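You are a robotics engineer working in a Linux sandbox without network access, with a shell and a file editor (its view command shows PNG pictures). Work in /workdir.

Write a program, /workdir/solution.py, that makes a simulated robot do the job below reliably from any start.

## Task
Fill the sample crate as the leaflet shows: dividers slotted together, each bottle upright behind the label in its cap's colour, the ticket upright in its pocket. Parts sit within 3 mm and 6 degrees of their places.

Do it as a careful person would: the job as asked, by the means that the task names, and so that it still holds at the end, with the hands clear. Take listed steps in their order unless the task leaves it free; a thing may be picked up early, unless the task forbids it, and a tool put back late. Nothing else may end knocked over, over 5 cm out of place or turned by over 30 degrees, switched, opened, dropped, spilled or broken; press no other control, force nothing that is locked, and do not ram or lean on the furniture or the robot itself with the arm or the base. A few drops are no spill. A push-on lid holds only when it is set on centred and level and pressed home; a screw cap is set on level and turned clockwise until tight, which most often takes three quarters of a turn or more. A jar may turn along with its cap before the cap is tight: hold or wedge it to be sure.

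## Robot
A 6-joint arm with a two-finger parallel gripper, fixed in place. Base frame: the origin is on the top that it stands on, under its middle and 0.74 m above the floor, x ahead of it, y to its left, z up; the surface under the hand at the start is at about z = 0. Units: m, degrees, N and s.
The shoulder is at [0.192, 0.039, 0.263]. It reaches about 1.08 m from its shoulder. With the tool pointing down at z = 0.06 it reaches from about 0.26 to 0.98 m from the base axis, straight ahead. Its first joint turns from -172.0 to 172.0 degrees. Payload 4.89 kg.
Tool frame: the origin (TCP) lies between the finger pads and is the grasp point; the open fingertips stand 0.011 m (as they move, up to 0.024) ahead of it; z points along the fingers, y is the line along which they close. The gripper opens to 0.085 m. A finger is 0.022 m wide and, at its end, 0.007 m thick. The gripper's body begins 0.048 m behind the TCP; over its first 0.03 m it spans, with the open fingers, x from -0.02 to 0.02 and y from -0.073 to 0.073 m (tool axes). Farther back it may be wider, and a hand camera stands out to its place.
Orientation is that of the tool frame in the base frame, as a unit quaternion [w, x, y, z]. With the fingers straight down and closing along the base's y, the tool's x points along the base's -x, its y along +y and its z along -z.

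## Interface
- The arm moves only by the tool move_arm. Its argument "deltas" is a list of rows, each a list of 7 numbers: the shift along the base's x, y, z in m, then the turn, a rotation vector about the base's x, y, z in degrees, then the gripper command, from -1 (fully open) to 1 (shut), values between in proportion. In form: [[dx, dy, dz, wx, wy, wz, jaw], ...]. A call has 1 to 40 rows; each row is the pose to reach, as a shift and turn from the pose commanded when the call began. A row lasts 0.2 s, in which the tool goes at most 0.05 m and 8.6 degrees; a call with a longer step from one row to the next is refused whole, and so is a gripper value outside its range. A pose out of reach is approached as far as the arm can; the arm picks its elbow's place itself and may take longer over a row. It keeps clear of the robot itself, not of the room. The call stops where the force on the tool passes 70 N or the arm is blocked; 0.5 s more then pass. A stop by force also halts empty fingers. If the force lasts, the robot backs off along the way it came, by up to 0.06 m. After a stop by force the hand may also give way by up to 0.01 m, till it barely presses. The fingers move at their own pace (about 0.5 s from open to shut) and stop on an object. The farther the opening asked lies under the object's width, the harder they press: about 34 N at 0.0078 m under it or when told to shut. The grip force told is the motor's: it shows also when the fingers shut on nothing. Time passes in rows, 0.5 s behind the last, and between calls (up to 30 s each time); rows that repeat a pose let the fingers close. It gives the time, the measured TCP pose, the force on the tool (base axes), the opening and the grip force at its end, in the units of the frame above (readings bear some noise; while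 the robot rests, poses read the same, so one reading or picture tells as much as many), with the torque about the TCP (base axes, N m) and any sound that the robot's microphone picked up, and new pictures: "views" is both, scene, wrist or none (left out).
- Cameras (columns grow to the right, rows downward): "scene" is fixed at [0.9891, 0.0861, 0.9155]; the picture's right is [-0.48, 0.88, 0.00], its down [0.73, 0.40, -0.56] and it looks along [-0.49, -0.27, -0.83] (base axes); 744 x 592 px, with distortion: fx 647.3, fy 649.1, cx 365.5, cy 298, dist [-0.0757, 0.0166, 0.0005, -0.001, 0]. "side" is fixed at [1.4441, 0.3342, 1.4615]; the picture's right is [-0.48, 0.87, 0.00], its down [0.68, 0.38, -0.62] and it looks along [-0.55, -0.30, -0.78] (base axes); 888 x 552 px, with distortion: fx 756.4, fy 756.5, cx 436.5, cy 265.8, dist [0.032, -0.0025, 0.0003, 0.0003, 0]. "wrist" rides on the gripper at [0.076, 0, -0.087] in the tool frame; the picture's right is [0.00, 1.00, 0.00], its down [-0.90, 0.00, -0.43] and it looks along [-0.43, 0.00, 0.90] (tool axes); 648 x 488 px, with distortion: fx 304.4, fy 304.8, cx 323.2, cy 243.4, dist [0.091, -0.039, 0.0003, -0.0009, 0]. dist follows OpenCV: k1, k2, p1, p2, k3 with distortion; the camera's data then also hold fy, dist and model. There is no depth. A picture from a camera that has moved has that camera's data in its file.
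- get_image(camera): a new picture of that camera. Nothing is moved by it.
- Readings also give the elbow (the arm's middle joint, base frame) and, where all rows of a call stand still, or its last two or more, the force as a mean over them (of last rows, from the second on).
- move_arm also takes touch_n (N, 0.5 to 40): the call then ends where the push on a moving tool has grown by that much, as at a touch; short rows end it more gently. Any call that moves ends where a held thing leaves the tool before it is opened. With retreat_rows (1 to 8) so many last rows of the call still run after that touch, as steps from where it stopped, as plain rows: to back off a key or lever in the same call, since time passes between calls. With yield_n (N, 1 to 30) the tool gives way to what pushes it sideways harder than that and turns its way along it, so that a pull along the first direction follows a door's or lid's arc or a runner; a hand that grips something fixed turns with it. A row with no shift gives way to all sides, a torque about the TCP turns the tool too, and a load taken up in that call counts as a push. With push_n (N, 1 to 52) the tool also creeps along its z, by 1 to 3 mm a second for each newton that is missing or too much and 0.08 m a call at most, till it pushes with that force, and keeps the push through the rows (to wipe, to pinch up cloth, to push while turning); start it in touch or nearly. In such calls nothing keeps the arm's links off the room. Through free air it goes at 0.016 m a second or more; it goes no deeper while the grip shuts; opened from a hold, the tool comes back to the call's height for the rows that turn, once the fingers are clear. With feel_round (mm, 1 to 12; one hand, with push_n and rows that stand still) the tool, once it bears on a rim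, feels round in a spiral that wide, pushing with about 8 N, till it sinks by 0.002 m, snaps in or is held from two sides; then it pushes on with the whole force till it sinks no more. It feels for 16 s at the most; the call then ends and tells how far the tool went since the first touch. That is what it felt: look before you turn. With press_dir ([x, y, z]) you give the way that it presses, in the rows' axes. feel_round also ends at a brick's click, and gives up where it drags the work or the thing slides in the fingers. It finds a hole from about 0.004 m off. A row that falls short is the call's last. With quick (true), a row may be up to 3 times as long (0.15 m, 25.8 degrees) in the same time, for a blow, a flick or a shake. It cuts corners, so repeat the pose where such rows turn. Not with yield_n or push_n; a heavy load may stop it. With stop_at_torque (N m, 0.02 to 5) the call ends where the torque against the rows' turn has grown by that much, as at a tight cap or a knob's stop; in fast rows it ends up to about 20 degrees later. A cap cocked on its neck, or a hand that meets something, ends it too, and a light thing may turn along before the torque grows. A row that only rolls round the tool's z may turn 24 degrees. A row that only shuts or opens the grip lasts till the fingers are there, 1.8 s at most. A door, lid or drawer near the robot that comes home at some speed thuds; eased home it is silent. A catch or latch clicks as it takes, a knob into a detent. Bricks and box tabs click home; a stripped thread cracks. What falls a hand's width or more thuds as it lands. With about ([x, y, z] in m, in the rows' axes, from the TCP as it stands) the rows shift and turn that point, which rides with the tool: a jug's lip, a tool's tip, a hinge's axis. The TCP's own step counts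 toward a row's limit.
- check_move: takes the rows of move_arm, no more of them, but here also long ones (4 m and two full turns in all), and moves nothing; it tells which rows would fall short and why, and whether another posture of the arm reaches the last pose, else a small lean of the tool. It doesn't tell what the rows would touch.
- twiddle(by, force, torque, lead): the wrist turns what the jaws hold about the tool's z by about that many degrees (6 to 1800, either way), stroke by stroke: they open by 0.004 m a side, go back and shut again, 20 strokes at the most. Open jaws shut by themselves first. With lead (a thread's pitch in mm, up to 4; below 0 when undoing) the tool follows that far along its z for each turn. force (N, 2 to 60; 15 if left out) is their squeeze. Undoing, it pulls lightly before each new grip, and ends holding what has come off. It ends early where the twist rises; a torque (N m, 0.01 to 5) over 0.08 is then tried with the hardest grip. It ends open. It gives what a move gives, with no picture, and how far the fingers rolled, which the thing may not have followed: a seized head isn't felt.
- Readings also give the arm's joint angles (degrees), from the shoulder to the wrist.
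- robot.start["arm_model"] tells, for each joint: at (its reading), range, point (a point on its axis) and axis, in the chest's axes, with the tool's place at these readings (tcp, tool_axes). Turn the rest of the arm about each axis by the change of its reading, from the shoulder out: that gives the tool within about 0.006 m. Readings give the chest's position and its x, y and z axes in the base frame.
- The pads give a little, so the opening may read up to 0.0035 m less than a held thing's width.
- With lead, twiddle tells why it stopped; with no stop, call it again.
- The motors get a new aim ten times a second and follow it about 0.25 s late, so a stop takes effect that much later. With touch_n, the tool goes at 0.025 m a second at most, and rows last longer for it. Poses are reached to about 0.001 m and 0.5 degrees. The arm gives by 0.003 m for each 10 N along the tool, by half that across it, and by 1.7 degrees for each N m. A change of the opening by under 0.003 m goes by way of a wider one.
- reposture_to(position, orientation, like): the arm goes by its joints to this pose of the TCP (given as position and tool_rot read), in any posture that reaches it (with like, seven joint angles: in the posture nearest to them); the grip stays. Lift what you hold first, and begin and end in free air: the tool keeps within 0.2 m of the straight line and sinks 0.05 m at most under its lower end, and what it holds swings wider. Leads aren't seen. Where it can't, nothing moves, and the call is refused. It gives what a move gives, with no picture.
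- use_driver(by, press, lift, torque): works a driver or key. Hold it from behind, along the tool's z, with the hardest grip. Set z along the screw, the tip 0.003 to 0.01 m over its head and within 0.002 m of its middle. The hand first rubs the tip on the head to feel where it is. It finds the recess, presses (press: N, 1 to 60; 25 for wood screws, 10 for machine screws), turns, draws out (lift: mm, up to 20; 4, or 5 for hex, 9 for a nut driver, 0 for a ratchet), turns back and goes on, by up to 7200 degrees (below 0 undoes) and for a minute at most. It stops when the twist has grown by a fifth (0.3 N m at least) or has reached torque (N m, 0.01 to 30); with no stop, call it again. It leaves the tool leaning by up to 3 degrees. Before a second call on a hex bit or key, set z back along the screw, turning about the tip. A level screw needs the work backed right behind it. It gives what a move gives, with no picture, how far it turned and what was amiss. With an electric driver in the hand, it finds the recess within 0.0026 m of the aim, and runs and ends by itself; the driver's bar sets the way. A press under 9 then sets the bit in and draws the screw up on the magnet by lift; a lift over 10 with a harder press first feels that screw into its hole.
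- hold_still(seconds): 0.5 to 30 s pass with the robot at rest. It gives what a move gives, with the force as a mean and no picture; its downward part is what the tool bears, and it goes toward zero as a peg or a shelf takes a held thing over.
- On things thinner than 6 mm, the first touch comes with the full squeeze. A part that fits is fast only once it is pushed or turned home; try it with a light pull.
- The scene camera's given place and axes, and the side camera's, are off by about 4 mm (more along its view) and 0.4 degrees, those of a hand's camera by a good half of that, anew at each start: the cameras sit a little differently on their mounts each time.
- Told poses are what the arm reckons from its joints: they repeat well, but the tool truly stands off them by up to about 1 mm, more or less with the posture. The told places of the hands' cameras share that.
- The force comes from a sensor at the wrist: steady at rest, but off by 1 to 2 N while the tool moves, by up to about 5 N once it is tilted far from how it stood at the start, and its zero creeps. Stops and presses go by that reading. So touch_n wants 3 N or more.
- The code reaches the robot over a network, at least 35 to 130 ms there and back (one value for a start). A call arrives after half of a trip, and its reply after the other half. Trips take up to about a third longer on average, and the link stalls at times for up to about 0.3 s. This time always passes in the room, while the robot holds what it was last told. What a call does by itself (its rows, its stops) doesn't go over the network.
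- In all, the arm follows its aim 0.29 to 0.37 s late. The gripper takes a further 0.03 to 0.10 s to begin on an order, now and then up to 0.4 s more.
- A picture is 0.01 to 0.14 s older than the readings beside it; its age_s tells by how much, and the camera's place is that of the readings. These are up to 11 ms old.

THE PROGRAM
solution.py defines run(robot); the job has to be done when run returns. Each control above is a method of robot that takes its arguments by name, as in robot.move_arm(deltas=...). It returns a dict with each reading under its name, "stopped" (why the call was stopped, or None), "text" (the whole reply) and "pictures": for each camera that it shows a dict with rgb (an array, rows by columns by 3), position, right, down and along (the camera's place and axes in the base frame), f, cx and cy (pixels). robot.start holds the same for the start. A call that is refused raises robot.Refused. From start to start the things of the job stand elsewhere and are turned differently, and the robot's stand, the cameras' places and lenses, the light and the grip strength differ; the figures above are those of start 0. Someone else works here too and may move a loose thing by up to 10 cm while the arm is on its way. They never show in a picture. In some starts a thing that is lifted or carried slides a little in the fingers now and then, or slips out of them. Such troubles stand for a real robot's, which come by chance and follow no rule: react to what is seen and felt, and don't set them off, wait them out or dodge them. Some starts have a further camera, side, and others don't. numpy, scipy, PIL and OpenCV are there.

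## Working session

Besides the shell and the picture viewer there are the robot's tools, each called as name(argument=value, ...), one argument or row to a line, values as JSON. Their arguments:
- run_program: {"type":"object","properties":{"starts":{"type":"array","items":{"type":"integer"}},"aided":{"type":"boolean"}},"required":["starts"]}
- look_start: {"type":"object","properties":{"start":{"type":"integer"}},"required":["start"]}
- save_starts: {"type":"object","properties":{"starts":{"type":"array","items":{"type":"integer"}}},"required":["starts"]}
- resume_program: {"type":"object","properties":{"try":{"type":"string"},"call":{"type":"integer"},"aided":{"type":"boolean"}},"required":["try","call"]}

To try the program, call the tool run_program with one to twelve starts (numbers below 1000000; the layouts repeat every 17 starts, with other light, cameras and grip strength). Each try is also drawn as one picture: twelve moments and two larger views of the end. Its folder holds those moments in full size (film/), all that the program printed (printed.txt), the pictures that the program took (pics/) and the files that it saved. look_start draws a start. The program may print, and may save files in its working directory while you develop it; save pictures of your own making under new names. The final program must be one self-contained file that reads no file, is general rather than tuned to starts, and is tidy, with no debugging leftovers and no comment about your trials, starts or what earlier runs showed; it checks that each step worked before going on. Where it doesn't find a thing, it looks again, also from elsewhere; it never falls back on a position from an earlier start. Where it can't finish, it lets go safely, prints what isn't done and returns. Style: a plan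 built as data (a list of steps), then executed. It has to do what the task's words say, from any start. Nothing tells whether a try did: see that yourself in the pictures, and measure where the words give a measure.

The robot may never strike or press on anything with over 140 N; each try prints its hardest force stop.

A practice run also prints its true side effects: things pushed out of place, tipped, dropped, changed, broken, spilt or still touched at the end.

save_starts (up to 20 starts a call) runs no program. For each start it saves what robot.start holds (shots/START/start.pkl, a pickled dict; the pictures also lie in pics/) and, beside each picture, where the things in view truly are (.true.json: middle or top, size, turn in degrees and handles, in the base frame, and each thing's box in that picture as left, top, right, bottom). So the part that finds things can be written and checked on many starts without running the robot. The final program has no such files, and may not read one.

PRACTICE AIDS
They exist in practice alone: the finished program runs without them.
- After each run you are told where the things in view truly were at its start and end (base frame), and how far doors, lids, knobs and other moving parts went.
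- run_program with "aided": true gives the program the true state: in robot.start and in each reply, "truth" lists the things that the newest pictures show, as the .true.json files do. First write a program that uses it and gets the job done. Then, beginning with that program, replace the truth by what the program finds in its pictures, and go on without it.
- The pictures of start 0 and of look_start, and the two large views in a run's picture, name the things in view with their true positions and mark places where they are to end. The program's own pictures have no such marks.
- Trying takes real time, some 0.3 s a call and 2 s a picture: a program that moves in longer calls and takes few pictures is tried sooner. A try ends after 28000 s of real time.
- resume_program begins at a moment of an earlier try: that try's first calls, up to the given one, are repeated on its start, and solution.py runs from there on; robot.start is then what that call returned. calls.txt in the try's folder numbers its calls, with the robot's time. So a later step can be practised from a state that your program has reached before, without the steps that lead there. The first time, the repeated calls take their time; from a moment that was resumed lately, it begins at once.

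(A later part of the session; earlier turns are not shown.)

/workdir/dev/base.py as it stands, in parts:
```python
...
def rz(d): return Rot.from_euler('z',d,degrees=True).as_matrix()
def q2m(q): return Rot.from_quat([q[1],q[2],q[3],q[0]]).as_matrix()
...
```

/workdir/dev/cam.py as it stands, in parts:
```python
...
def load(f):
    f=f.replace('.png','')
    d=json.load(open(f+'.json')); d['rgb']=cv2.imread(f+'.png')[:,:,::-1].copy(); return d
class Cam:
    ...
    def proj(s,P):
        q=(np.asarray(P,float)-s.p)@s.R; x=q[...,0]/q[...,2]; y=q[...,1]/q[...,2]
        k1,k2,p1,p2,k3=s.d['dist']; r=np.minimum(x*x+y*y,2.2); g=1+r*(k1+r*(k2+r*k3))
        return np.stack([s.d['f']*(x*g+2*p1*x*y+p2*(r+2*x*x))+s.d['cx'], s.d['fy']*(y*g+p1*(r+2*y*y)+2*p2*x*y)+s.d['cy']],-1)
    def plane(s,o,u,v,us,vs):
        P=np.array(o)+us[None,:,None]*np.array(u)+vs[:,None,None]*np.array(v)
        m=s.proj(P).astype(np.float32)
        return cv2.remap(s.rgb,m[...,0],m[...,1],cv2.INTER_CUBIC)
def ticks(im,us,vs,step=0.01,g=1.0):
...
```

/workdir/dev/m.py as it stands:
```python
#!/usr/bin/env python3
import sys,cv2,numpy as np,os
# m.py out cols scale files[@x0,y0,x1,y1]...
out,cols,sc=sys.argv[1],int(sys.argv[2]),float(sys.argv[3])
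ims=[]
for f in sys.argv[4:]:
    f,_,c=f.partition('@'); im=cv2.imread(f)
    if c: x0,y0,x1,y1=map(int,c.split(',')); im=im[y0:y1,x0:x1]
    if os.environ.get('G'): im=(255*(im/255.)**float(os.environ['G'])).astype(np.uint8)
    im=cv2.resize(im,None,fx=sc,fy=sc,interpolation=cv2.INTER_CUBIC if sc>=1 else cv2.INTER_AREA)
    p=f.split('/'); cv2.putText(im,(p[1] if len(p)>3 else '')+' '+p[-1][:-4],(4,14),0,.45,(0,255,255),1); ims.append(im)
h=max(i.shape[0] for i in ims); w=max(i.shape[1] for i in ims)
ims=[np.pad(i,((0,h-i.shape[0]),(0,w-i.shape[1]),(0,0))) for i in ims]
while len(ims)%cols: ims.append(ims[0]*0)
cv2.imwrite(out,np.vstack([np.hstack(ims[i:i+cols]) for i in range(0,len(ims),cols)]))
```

run_program(
  starts=[0],
  aided=true,
)

```text
start 0: the program ran to its end; ended at 149 s after 61 calls; force stops 0; side effects: none; picture: runs/003_start0/film.png
truly, at the start (base frame, m): long divider middle [0.81, -0.325, 0.036], turned -180.0 degrees; short divider middle [0.81, -0.245, 0.036], turned -180.0 degrees; long divider middle [0.81, -0.365, 0.036], turned -180.0 degrees; short divider middle [0.81, -0.285, 0.037], turned 180.0 degrees; lot ticket middle [0.81, -0.206, 0.04], turned -180.0 degrees; white-capped bottle middle [0.275, -0.274, 0.044], turned -20.0 degrees; white-capped bottle middle [0.473, -0.077, 0.044], turned 149.0 degrees; white-capped bottle middle [0.224, -0.451, 0.044], turned 104.0 degrees; blue-capped bottle middle [0.335, -0.107, 0.044], turned -100.0 degrees; blue-capped bottle middle [0.392, -0.364, 0.044], turned 64.0 degrees; blue-capped bottle middle [0.26, -0.186, 0.044], turned -129.0 degrees; red-capped bottle middle [0.374, -0.243, 0.044], turned -88.0 degrees; red-capped bottle middle [0.317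, -0.403, 0.044], turned 88.0 degrees; red-capped bottle middle [0.175, -0.255, 0.044], turned -7.0 degrees; leaflet middle [0.615, -0.546, 0.133], turned -178.0 degrees; sample crate middle [0.547, -0.275, 0.028], turned -180.0 degrees
truly, at the end (base frame, m): long divider middle [0.811, -0.305, 0.044], turned -180.0 degrees; short divider middle [0.812, -0.242, 0.024], turned -180.0 degrees; long divider middle [0.81, -0.365, 0.036], turned -180.0 degrees; short divider middle [0.81, -0.284, 0.037], turned -180.0 degrees; lot ticket middle [0.835, -0.205, 0.04], turned -180.0 degrees; white-capped bottle middle [0.275, -0.274, 0.044], turned -20.0 degrees; white-capped bottle middle [0.474, -0.078, 0.044], turned 149.0 degrees; white-capped bottle middle [0.224, -0.451, 0.044], turned 104.0 degrees; blue-capped bottle middle [0.335, -0.107, 0.044], turned -100.0 degrees; blue-capped bottle middle [0.392, -0.364, 0.044], turned 64.0 degrees; blue-capped bottle middle [0.26, -0.186, 0.044], turned -129.0 degrees; red-capped bottle middle [0.374, -0.243, 0.044], turned -88.0 degrees; red-capped bottle middle [0.317, -0.403, 0.044], turned 88.0 degrees; red-capped bottle middle [0.175, -0.255, 0.044], turned -7.0 degrees; sample crate middle [0.547, -0.275, 0.028], turned -180.0 degrees
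0.325  0.075] [0.8099, -0.3247, 0.0747] 0.0028 29.1 [-0.53, 0.9, 0.67] None
long up [ 0.81  -0.325  0.17 ] [0.8101, -0.325, 0.1703] 0.0028 29.0 [-0.71, 0.3, -0.07] None
long show [ 0.827  -0.0028  0.6422] [0.8271, -0.0027, 0.6422] 0.0028 28.5 [0.42, -0.88, -1.38] None
long back [ 0.81  -0.325  0.17 ] [0.8101, -0.3249, 0.1704] 0.0028 28.0 [-0.11, 0.05, -0.08] None
long down [ 0.81  -0.325  0.076] [0.8105, -0.326, 0.0916] 0.0028 29.2 [-8.32, 3.41, 30.11] None
short above [ 0.81  -0.245  0.11 ] [0.8098, -0.2452, 0.11] 0.0207 0.1 [-0.31, 0.56, -0.15] None
short at [ 0.81  -0.245  0.075] [0.81, -0.2448, 0.0748] 0.0207 0.2 [0.16, 0.09, 0.12] None
short grip [ 0.81  -0.245  0.075] [0.81, -0.2447, 0.0749] 0.0028 28.7 [-0.31, 0.78, 0.37] None
short up [ 0.81  -0.245  0.17 ] [0.8102, -0.2449, 0.1699] 0.0028 28.7 [-0.3, 0.34, 0.03] None
short show [ 0.827  -0.0028  0.6422] [0.8274, -0.0027, 0.6422] 0.0028 28.7 [0.88, -0.95, -0.96] None
short back [ 0.81  -0.245  0.17 ] [0.8104, -0.2451, 0.1698] 0.0028 28.9 [-0.48, -0.04, 0.12] None
short down [ 0.81  -0.245  0.076] [0.8109, -0.2457, 0.0917] 0.0028 28.3 [-8.97, 2.61, 31.29] None
ticket above [ 0.81  -0.207  0.11 ] [0.8099, -0.2069, 0.1102] 0.0207 0.1 [-0.64, 0.08, -0.44] None
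ticket at [ 0.81  -0.207  0.083] [0.8102, -0.207, 0.0831] 0.0207 0.0 [-0.33, -0.43, 0.16] None
ticket grip [ 0.81  -0.207  0.083] [0.8104, -0.2078, 0.0847] 0.0092 33.6 [-0.99, -1.17, 2.95] None
ticket up [ 0.81  -0.207  0.17 ] [0.8104, -0.2067, 0.1701] 0.0045 33.9 [-0.77, 0.45, -0.53] None
ticket show [ 0.827  -0.0028  0.6422] [0.8273, -0.0024, 0.6424] 0.0045 33.7 [0.41, -1.28, -1.31] None
ticket back [ 0.81  -0.207  0.17 ] [0.8098, -0.2062, 0.1698] 0.0045 34.0 [-0.09, 0.39, -0.02] None
ticket down [ 0.81  -0.205  0.084] [0.8114, -0.2064, 0.1007] 0.0045 34.5 [-9.87, 0.75, 33.36] None
bottle above [ 0.473 -0.077  0.13 ] [0.4734, -0.0769, 0.13] 0.0851 0.1 [-0.44, 0.03, 0.58] None
bottle at [ 0.473 -0.077  0.094] [0.473, -0.0765, 0.0943] 0.0851 0.0 [-0.06, -0.12, 0.23] None
bottle grip [ 0.473 -0.077  0.094] [0.473, -0.0765, 0.0945] 0.0409 33.5 [-0.65, -0.04, 0.74] None
bottle up [ 0.473 -0.077  0.2  ] [0.4731, -0.0767, 0.2001] 0.0409 34.1 [-0.85, 0.47, -0.63] None
bottle show [ 0.827  -0.0028  0.6422] [0.827, -0.0025, 0.642] 0.0409 33.3 [1.01, -1.02, -1.05] None
bottle down [ 0.473 -0.077  0.095] [0.4732, -0.0769, 0.0954] 0.0409 33.5 [-0.14, 0.23, -0.04] None
end [ 0.473 -0.077  0.2  ] [0.4733, -0.0767, 0.2002] 0.0851 0.1 [-1.09, 0.39, -0.24] None
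```

```bash
cd /workdir; cat > dev/dump.py <<'E'
import pickle,sys,cv2,os
d=sys.argv[1]; os.makedirs(d+'/t',exist_ok=True)
for i,(tag,r) in enumerate(pickle.load(open(d+'/log.pkl','rb'))):
    for c,p in r['pictures'].items():
        cv2.imwrite(f"{d}/t/{i:02d}_{tag.replace(' ','_')}_{c}.png",p['rgb'][:,:,::-1])
    print(i,tag,r['position'],r['finger_gap'],[(t['name'][:5],t['centre'],t['yaw'],t['tilt']) for t in r.get('truth',[]) if tag.split()[0] in t['name'] and abs(t['centre'][0]-r['position'][0])<.05 and abs(t['centre'][1]-r['position'][1])<.03])
E
python3 dev/dump.py runs/003_start0; T=runs/003_start0/t; dev/m.py v/a.png 3 1 $T/*long_{above,grip,up,back,down}_wrist.png $T/*ticket_{above,at,grip,up}_wrist.png;  G=0.7 dev/m.py v/b.png 2 1.9 $T/*long_show_scene.png@120,100,620,480 $T/*short_show_scene.png@120,100,620,480 $T/*ticket_show_scene.png@120,100,620,480 $T/*bottle_show_scene.png@120,130,620,510
```

```text
0 cal90 [0.5497, -0.2351, 0.1697] 0.0851 []
1 cal90 [0.5502, -0.255, 0.1198] 0.0851 []
2 cal0 [0.5906, -0.275, 0.1696] 0.0851 []
3 cal0 [0.5705, -0.2749, 0.12] 0.0851 []
4 cal-90 [0.5501, -0.3148, 0.1701] 0.0851 []
5 cal-90 [0.5501, -0.2943, 0.1203] 0.0851 []
6 cal-180 [0.5108, -0.2749, 0.1695] 0.0851 []
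7 cal-180 [0.53, -0.2748, 0.1197] 0.0851 []
8 pocket [0.5004, -0.2745, 0.0749] 0.0851 []
9 pocket [0.5354, -0.2746, 0.0751] 0.0851 []
10 rack [0.8498, -0.2842, 0.1495] 0.0851 []
11 long above [0.8097, -0.3251, 0.1106] 0.0216 [('long ', [0.81, -0.325, 0.036], -180.0, 0)]
12 long at [0.8099, -0.3249, 0.0746] 0.0216 [('long ', [0.81, -0.325, 0.036], -180.0, 0)]
13 long grip [0.8099, -0.3247, 0.0747] 0.0028 [('long ', [0.81, -0.325, 0.036], 180.0, 0)]
14 long up [0.8101, -0.325, 0.1703] 0.0028 [('long ', [0.81, -0.326, 0.132], 180.0, 0)]
15 long show [0.8271, -0.0027, 0.6422] 0.0028 [('long ', [0.856, 0.012, 0.62], 119.0, 56)]
16 long back [0.8101, -0.3249, 0.1704] 0.0028 [('long ', [0.81, -0.326, 0.131], -180.0, 0)]
17 long down [0.8105, -0.326, 0.0916] 0.0028 [('long ', [0.811, -0.327, 0.053], -180.0, 1)]
18 short above [0.8098, -0.2452, 0.11] 0.0207 [('short', [0.81, -0.245, 0.036], -180.0, 0)]
19 short at [0.81, -0.2448, 0.0748] 0.0207 [('short', [0.81, -0.245, 0.036], -180.0, 0)]
20 short grip [0.81, -0.2447, 0.0749] 0.0028 [('short', [0.81, -0.246, 0.036], -180.0, 0)]
21 short up [0.8102, -0.2449, 0.1699] 0.0028 [('short', [0.81, -0.246, 0.131], -180.0, 0)]
22 short show [0.8274, -0.0027, 0.6422] 0.0028 [('short', [0.856, 0.012, 0.621], 119.0, 56)]
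23 short back [0.8104, -0.2451, 0.1698] 0.0028 [('short', [0.81, -0.246, 0.131], 180.0, 0)]
24 short down [0.8109, -0.2457, 0.0917] 0.0028 [('short', [0.811, -0.247, 0.053], 180.0, 0)]
25 ticket above [0.8099, -0.2069, 0.1102] 0.0207 [('lot t', [0.81, -0.204, 0.04], 180.0, 3)]
26 ticket at [0.8102, -0.207, 0.0831] 0.0207 [('lot t', [0.81, -0.204, 0.04], 180.0, 3)]
27 ticket grip [0.8104, -0.2078, 0.0847] 0.0092 [('lot t', [0.81, -0.205, 0.042], 180.0, 1)]
28 ticket up [0.8104, -0.2067, 0.1701] 0.0045 [('lot t', [0.81, -0.206, 0.127], 180.0, 1)]
29 ticket show [0.8273, -0.0024, 0.6424] 0.0045 [('lot t', [0.86, 0.015, 0.62], 119.0, 57)]
30 ticket back [0.8098, -0.2062, 0.1698] 0.0045 [('lot t', [0.81, -0.205, 0.126], -180.0, 1)]
31 ticket down [0.8114, -0.2064, 0.1007] 0.0045 [('lot t', [0.811, -0.205, 0.057], -180.0, 3)]
32 bottle above [0.4734, -0.0769, 0.13] 0.0851 [('white', [0.473, -0.077, 0.044], 149.0, 0)]
33 bottle at [0.473, -0.0765, 0.0943] 0.0851 [('white', [0.473, -0.077, 0.044], 149.0, 0)]
34 bottle grip [0.473, -0.0765, 0.0945] 0.0409 [('white', [0.473, -0.077, 0.044], 149.0, 0)]
35 bottle up [0.4731, -0.0767, 0.2001] 0.0409 [('white', [0.474, -0.077, 0.15], 149.0, 0)]
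36 bottle show [0.827, -0.0025, 0.642] 0.0409 [('white', [0.864, 0.016, 0.614], 100.0, 56)]
37 bottle down [0.4732, -0.0769, 0.0954] 0.0409 [('white', [0.474, -0.078, 0.045], 149.0, 0)]
38 end [0.4733, -0.0767, 0.2002] 0.0851 [][ WARN:0@0.007] global loadsave.cpp:275 findDecoder imread_('runs/003_start0/t/*long_show_scene.png'): can't open/read file: check file path/integrity
Traceback (most recent call last):
  File "/workdir/dev/m.py", line 8, in <module>
    if c: x0,y0,x1,y1=map(int,c.split(',')); im=im[y0:y1,x0:x1]
                                                ~~^^^^^^^^^^^^^
TypeError: 'NoneType' object is not subscriptable
```

View /workdir/v/a.png

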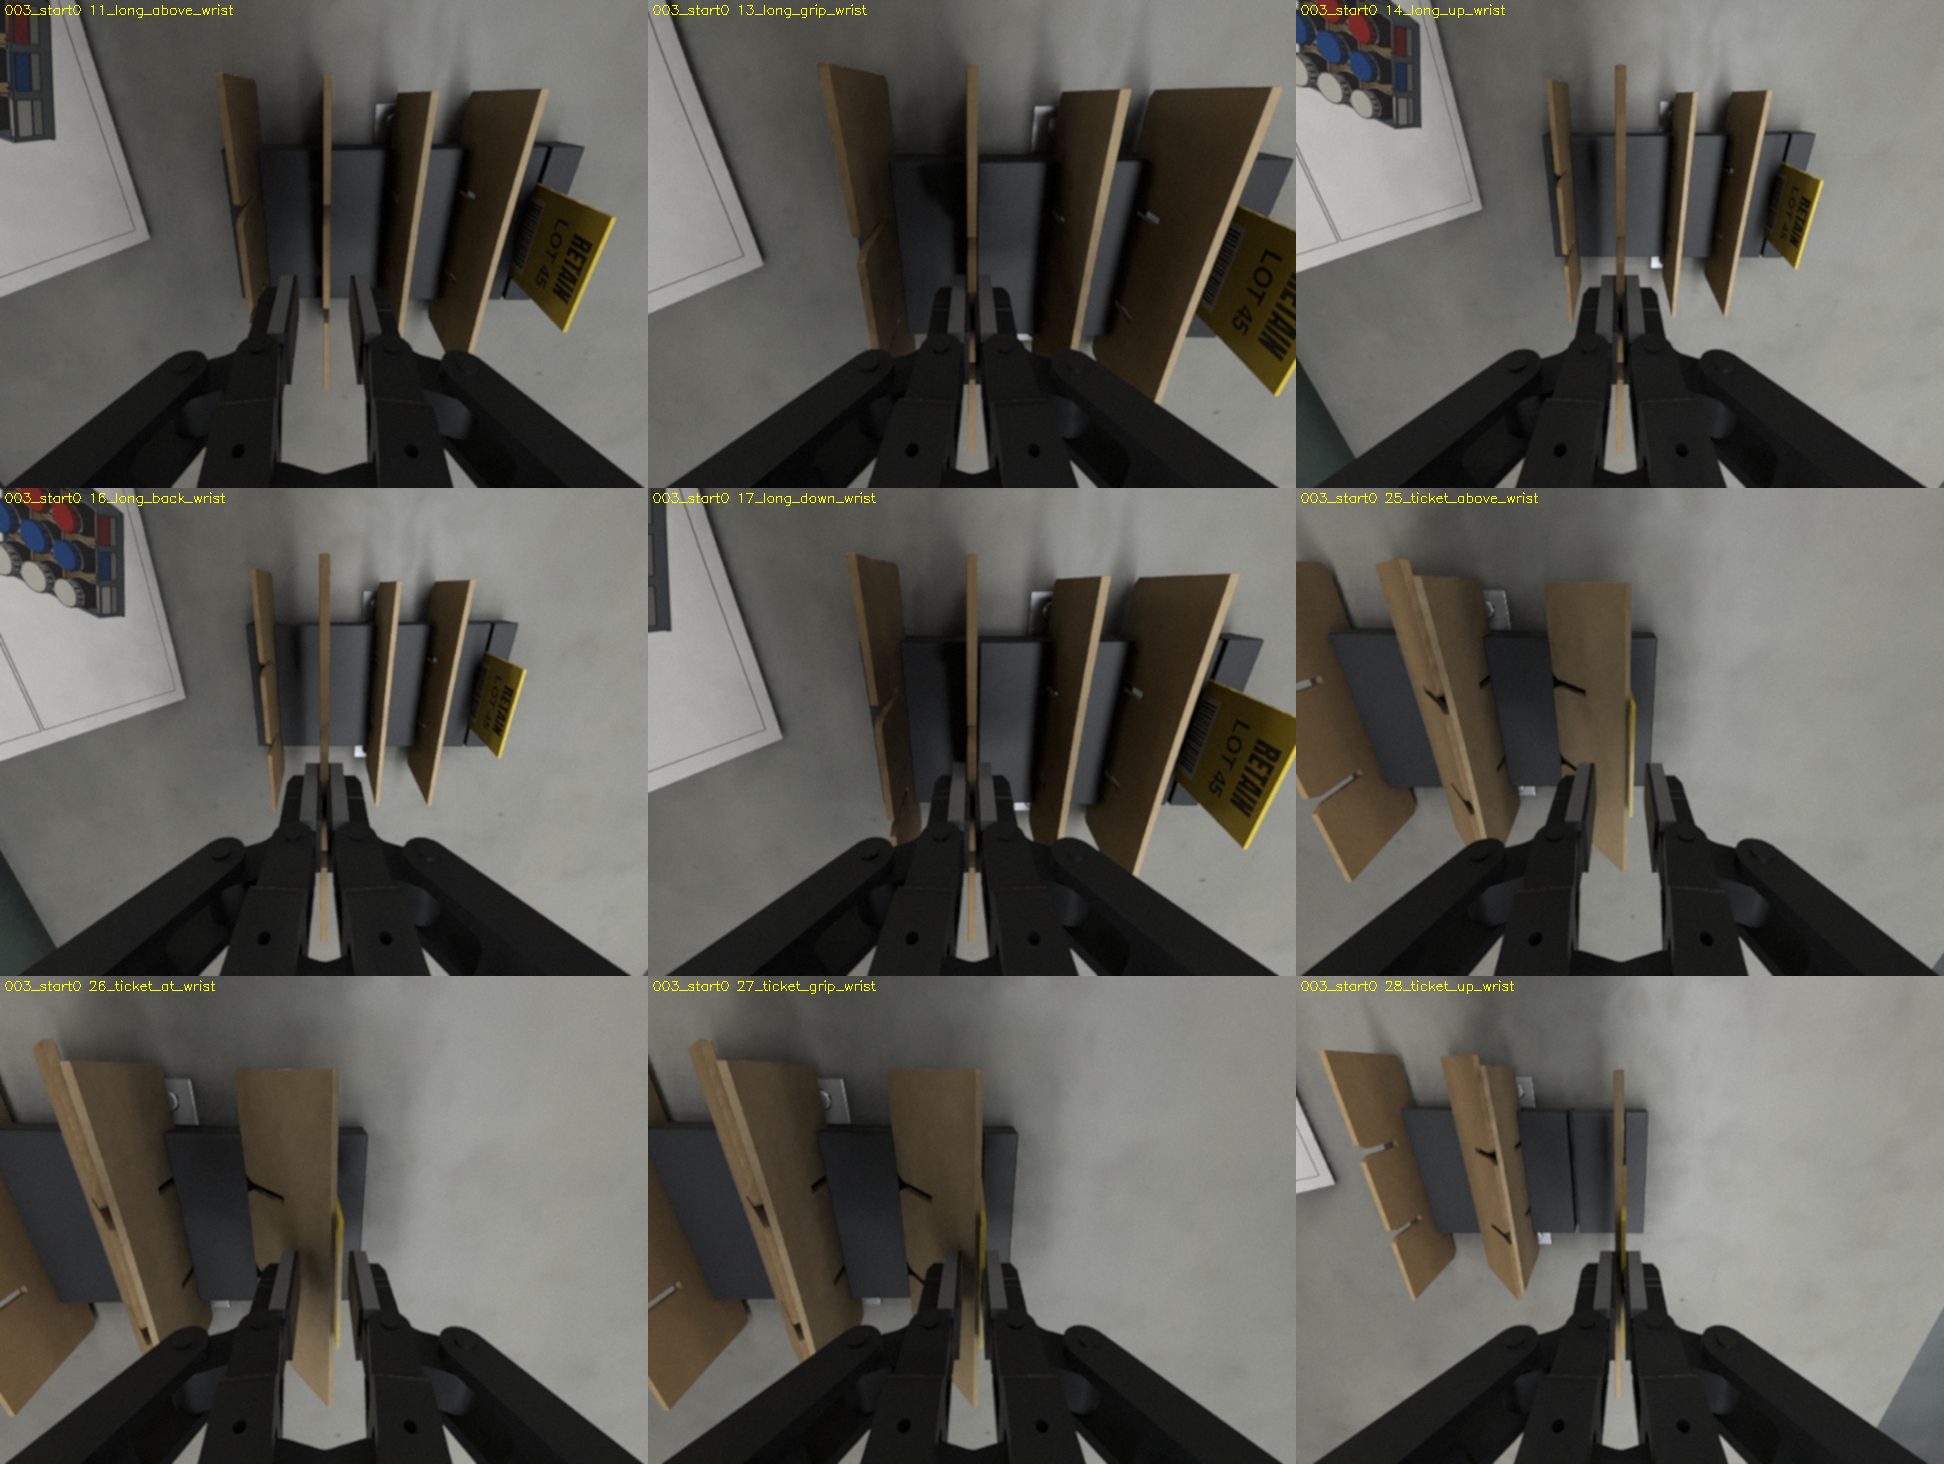

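View /workdir/v/b.png

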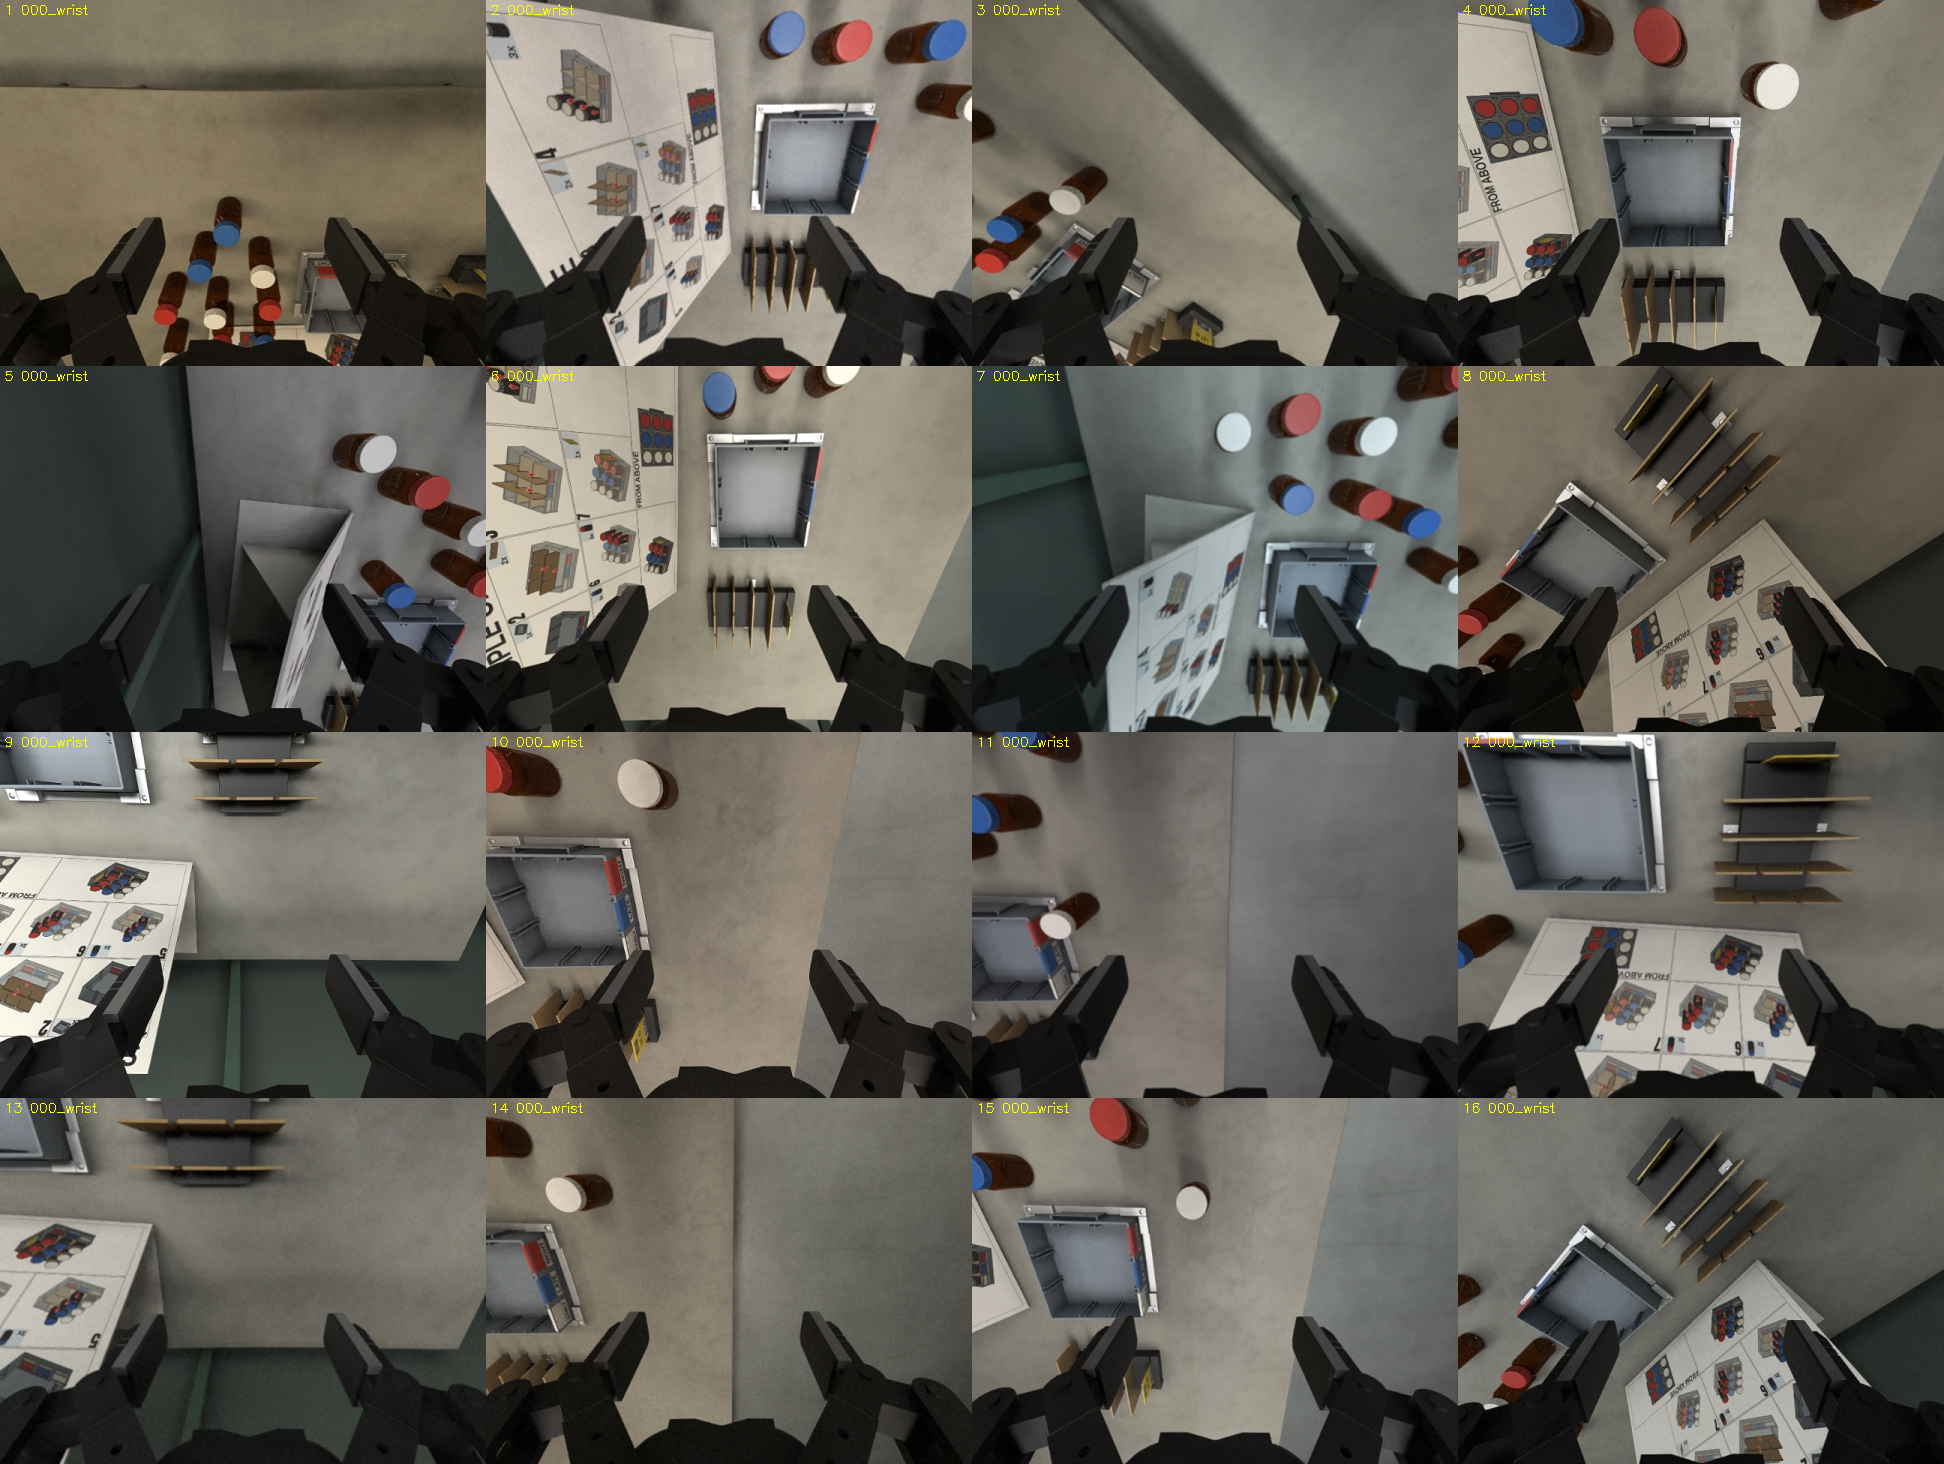

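```bash
cd /workdir; cat > dev/t2.py <<'E'
from cam import *
from base import q2m
import pickle
L=pickle.load(open('runs/003_start0/log.pkl','rb'))
us=np.arange(-.1,.1,.0002); vs=np.arange(-.04,.1,.0002)
ims=[]
for i in [15,22,29,36]:
    r=L[i][1]; c=Cam(r['pictures']['scene']); R=q2m(r['tool_rot'])
    ims.append(ticks(c.plane(r['position'],R[:,0],R[:,2],us,vs),us,vs,g=.6))
cv2.imwrite('v/a.png',np.vstack([np.hstack(ims[:2]),np.hstack(ims[2:])]))
E
python3 dev/t2.py; T=runs/003_start0/t; G=0.7 dev/m.py v/b.png 3 1 $T/*pocket_wrist.png $T/*bottle_{above,at,grip,up}_wrist.png
```

```text
(no output)
```

View /workdir/v/a.png

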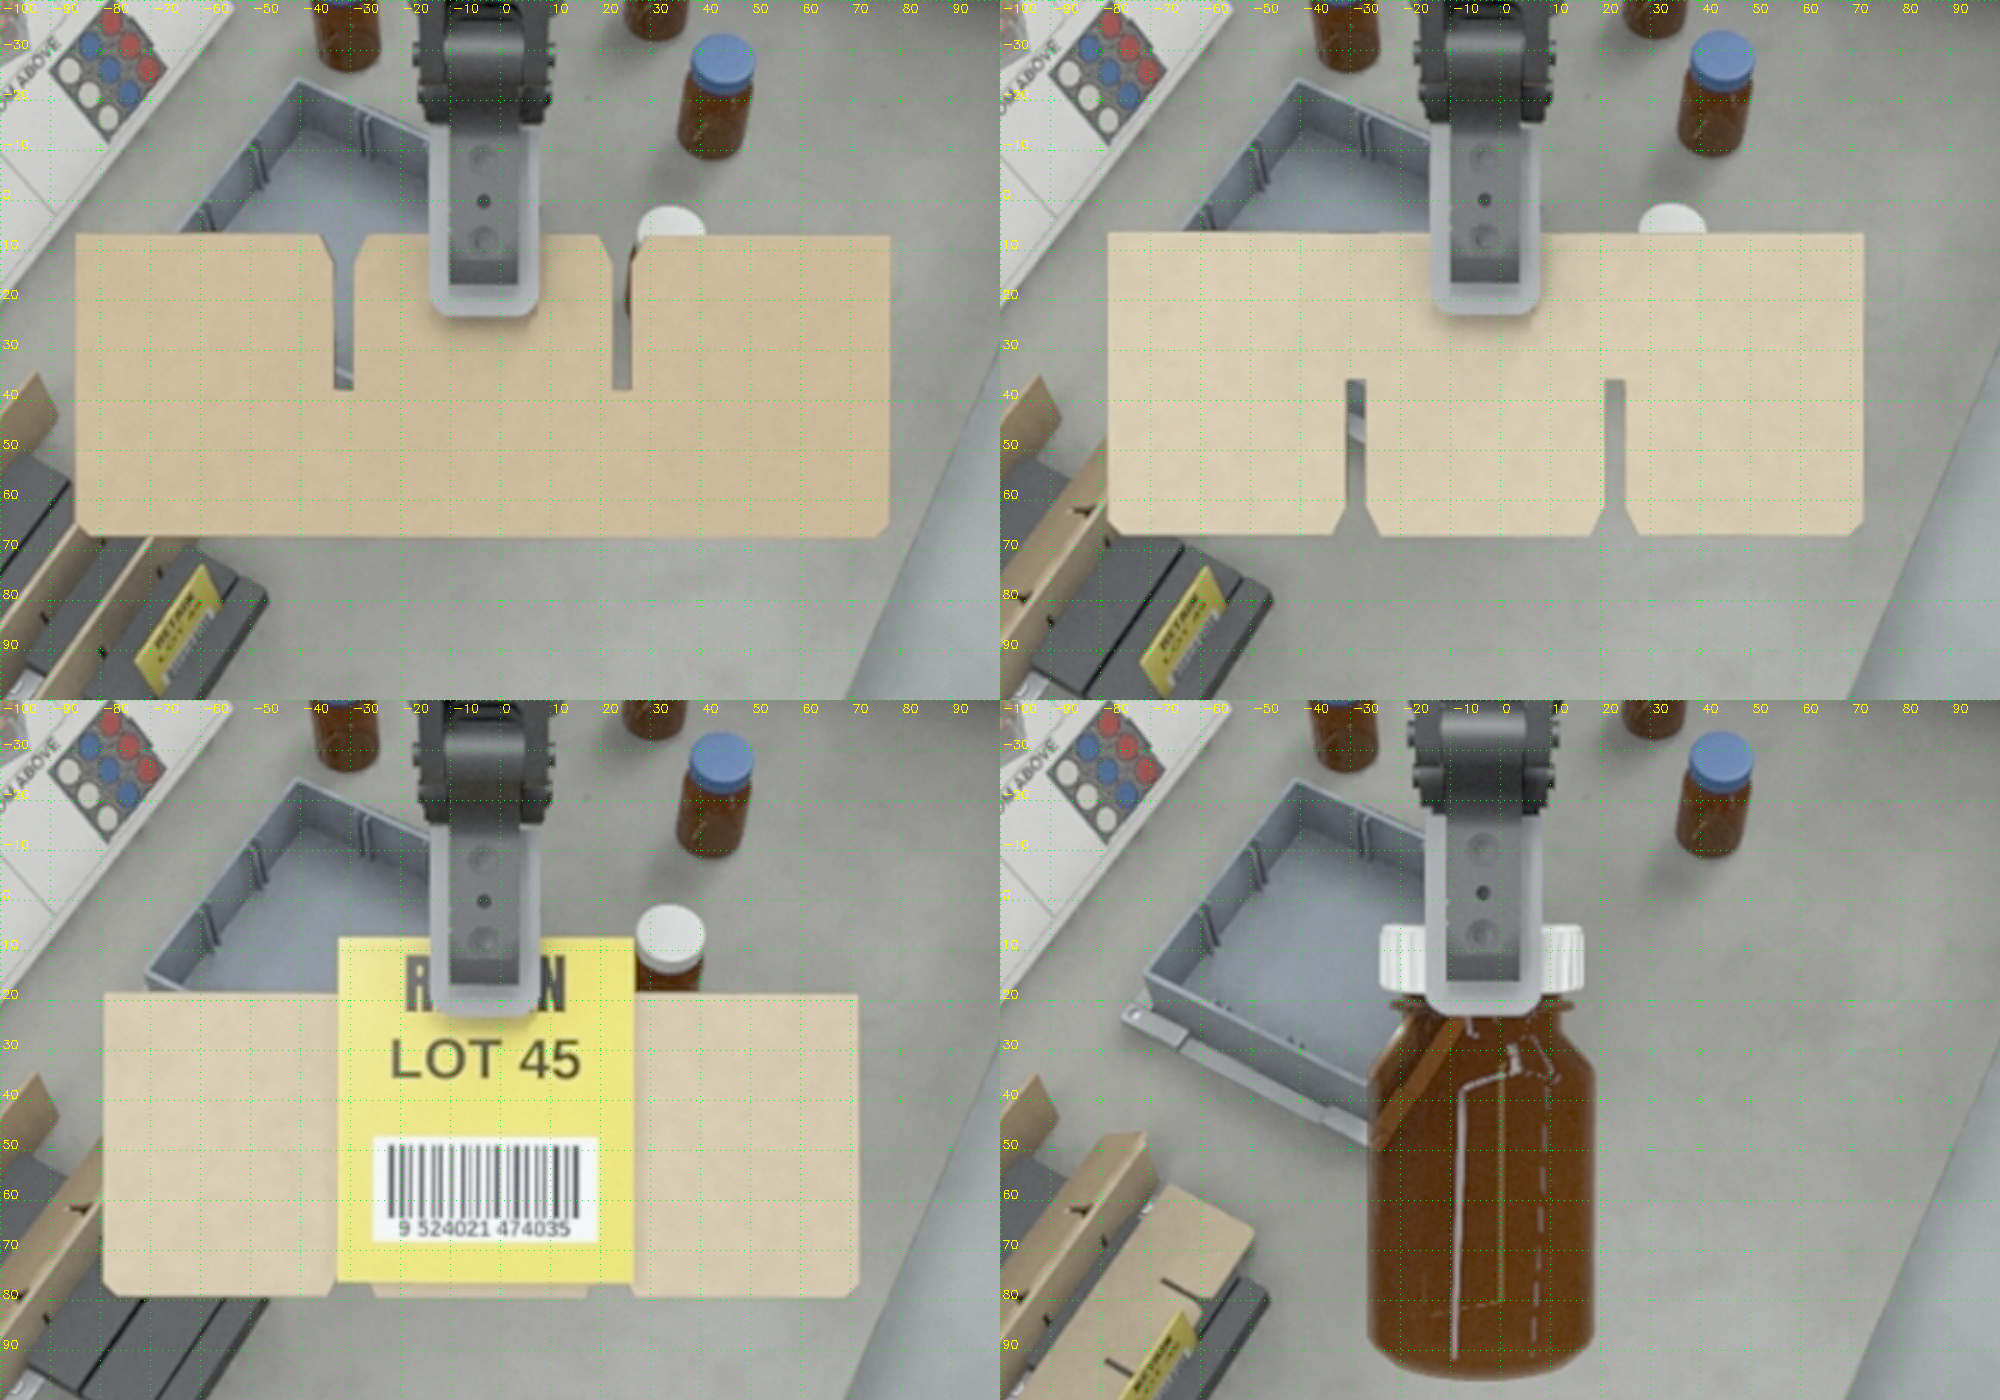

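View /workdir/v/b.png

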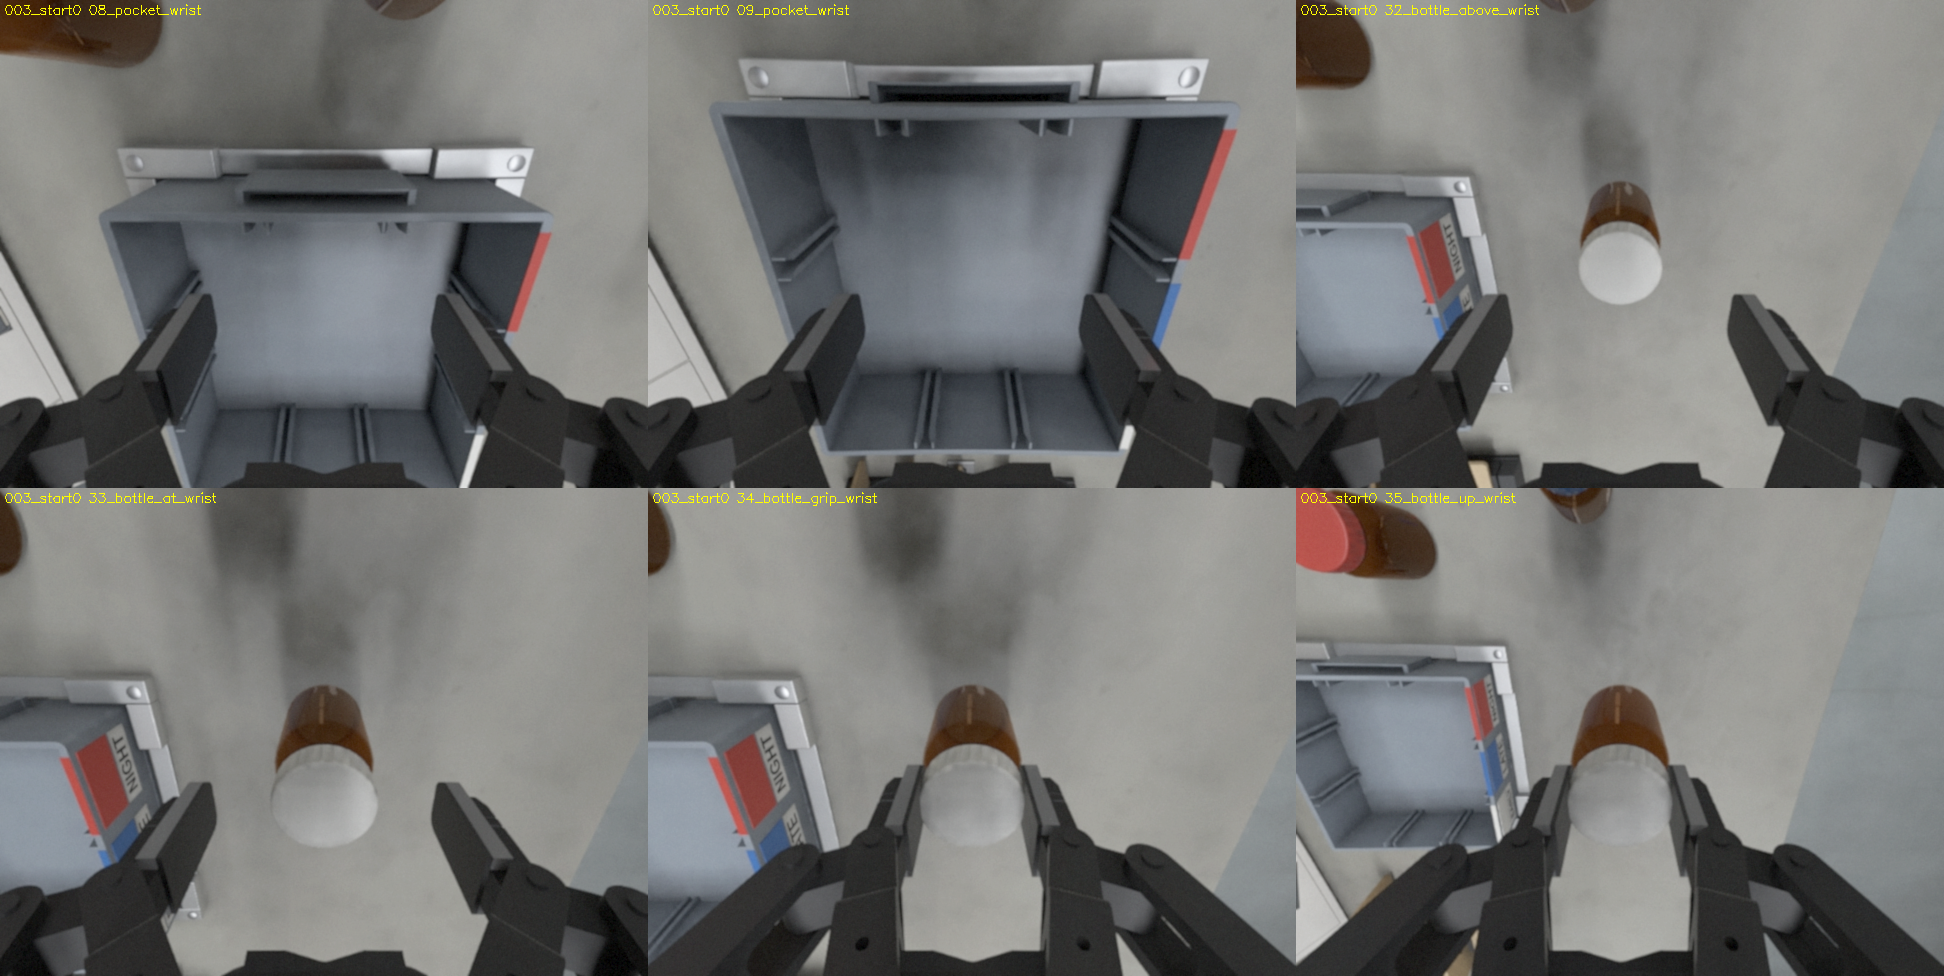

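```bash
cd /workdir; cat > dev/t3.py <<'E'
from cam import *
from base import q2m,rz
import pickle
from scipy.optimize import least_squares
from scipy.ndimage import gaussian_filter1d
L=pickle.load(open('runs/003_start0/log.pkl','rb'))
V=[L[i][1]['pictures']['wrist'] for i in [0,1,2,3,4,5,6,7,9]]
def model(x):
    a,b=x[9],x[10]; P=[];N=[]
    t=np.linspace(-.9,.9,46); t=t[abs(abs(t)-.34)>.1]
    for s in (1,-1):
        P+=[[s*a,u*b,.056] for u in t]+[[u*a,s*b,.056] for u in t]; N+=[[s,0,0]]*len(t)+[[0,s,0]]*len(t)
    R=rz(np.degrees(x[8])); P=np.array(P); P[P[:,1]<-.075,1]+=x[11]
    return P@R.T+[x[6],x[7],0],np.array(N)@R.T
x=np.r_[np.zeros(6),.55,-.274,np.pi,.084,.078,0]
for it,w in enumerate([5,4,3,3]):
    P,N=model(x); obs=[]
    for d in V:
        c=Cam(d,x[:6]); u=c.proj(P); T=np.cross(N,[0,0,1]); t=c.proj(P+1e-4*T)-u; t/=np.linalg.norm(t,axis=1)[:,None]
        n=np.c_[-t[:,1],t[:,0]]; n*=np.sign(((c.proj(P+1e-4*N)-u)*n).sum(1))[:,None]
        s=np.arange(-w-2,w+2.01,.25); g=u[:,None,None]+s[None,:,None,None]*n[:,None,None]+np.arange(-2,3)[None,None,:,None]*t[:,None,None]
        g=g.astype(np.float32).reshape(len(u),-1,2)
        pr=cv2.remap(d['rgb'].astype(np.float32).mean(2),g[...,0],g[...,1],cv2.INTER_CUBIC).reshape(len(u),len(s),5).mean(2)
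        gr=gaussian_filter1d(pr,2.5,axis=1,order=1)*4; k=gr[:,8:-8].argmax(1)+8; i=np.arange(len(u))
        off=s[k]+.25*.5*(gr[i,k-1]-gr[i,k+1])/(gr[i,k-1]-2*gr[i,k]+gr[i,k+1]-1e-9)
        ok=(gr[i,k]>3)&(pr[i,k+6]>50)&(abs(off)<w)
        obs.append((u+off[:,None]*n,n,ok))
    def res(x):
        P,_=model(x); return np.concatenate([((Cam(d,x[:6]).proj(P)-o)*n).sum(1)[ok] for d,(o,n,ok) in zip(V,obs)])
    r=least_squares(res,x,loss='cauchy',f_scale=.3,x_scale=1e-3); x=r.x
    print(np.round(x*1000,2),len(r.fun),np.median(abs(r.fun)))
print(np.round(1000*.2*np.sqrt(np.diag(np.linalg.inv(r.jac.T@r.jac))),3))
P,_=model(x)
for d,(o,n,ok) in zip(V,obs):
    e=((Cam(d,x[:6]).proj(P)-o)*n).sum(1); e[~ok]=np.nan; print(np.round(np.nanmedian(e.reshape(4,-1),axis=1),2))
np.save('dev/x0.npy',x)
R=rz(np.degrees(x[8])); ims=[]
vs=np.arange(.075,.1,.0001); us=np.arange(-.045,.045,.0001)
for i in [9,8,3,6]:
    c=Cam(L[i][1]['pictures']['wrist'],x[:6])
    ims.append(np.hstack([ticks(c.plane([x[6],x[7],z],R[:,1],R[:,0],us,vs),us,vs,g=.6,step=.005) for z in (.056,.04)]))
cv2.imwrite('v/a.png',np.vstack(ims))
E
python3 dev/t3.py
```

```text
[-4.40000e-01 -1.90000e-01 -2.40000e-01 -1.66000e+00  1.13000e+00
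 -4.60000e-01  5.49860e+02 -2.63690e+02  3.14165e+03  8.39800e+01
  8.81200e+01  2.04100e+01] 1130 0.22513263999553407
[-2.20000e-01 -2.10000e-01 -2.20000e-01 -1.74000e+00  3.00000e-02
  1.00000e-01  5.49870e+02 -2.73830e+02  3.14057e+03  8.39700e+01
  7.79700e+01  1.40000e-01] 1096 0.23269203495370988
[-1.80000e-01 -2.20000e-01 -2.00000e-01 -1.70000e+00 -2.10000e-01
  3.50000e-01  5.49860e+02 -2.76790e+02  3.14028e+03  8.39600e+01
  7.50000e+01 -5.76000e+00] 1124 0.2285070990783571
[-1.90000e-01 -2.20000e-01 -2.00000e-01 -1.70000e+00 -1.80000e-01
  3.40000e-01  5.49860e+02 -2.76790e+02  3.14028e+03  8.39600e+01
  7.50000e+01 -5.77000e+00] 1126 0.2285930654045208
[1.21000e-01 3.70000e-02 5.80000e-02 1.94000e-01 6.66000e-01 5.73000e-01
 6.32000e-01 4.89695e+02 7.50000e-01 2.80000e-02 4.89692e+02 9.79394e+02]
[ 0.19  0.04 -0.41 -0.01]
[-0.03 -0.25 -0.02 -0.22]
[  nan -0.11 -0.08  0.4 ]
[-0.33  0.57  0.13 -0.56]
[ 0.25  0.32 -0.08  1.74]
[ 0.3   0.2  -0.19  1.35]
[-0.16 -0.02   nan  0.09]
[-0.22  0.22  0.29 -0.25]
[ 0.03 -0.26  0.71 -0.11]
/workdir/dev/t3.py:35: RuntimeWarning: All-NaN slice encountered
  e=((Cam(d,x[:6]).proj(P)-o)*n).sum(1); e[~ok]=np.nan; print(np.round(np.nanmedian(e.reshape(4,-1),axis=1),2))
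```

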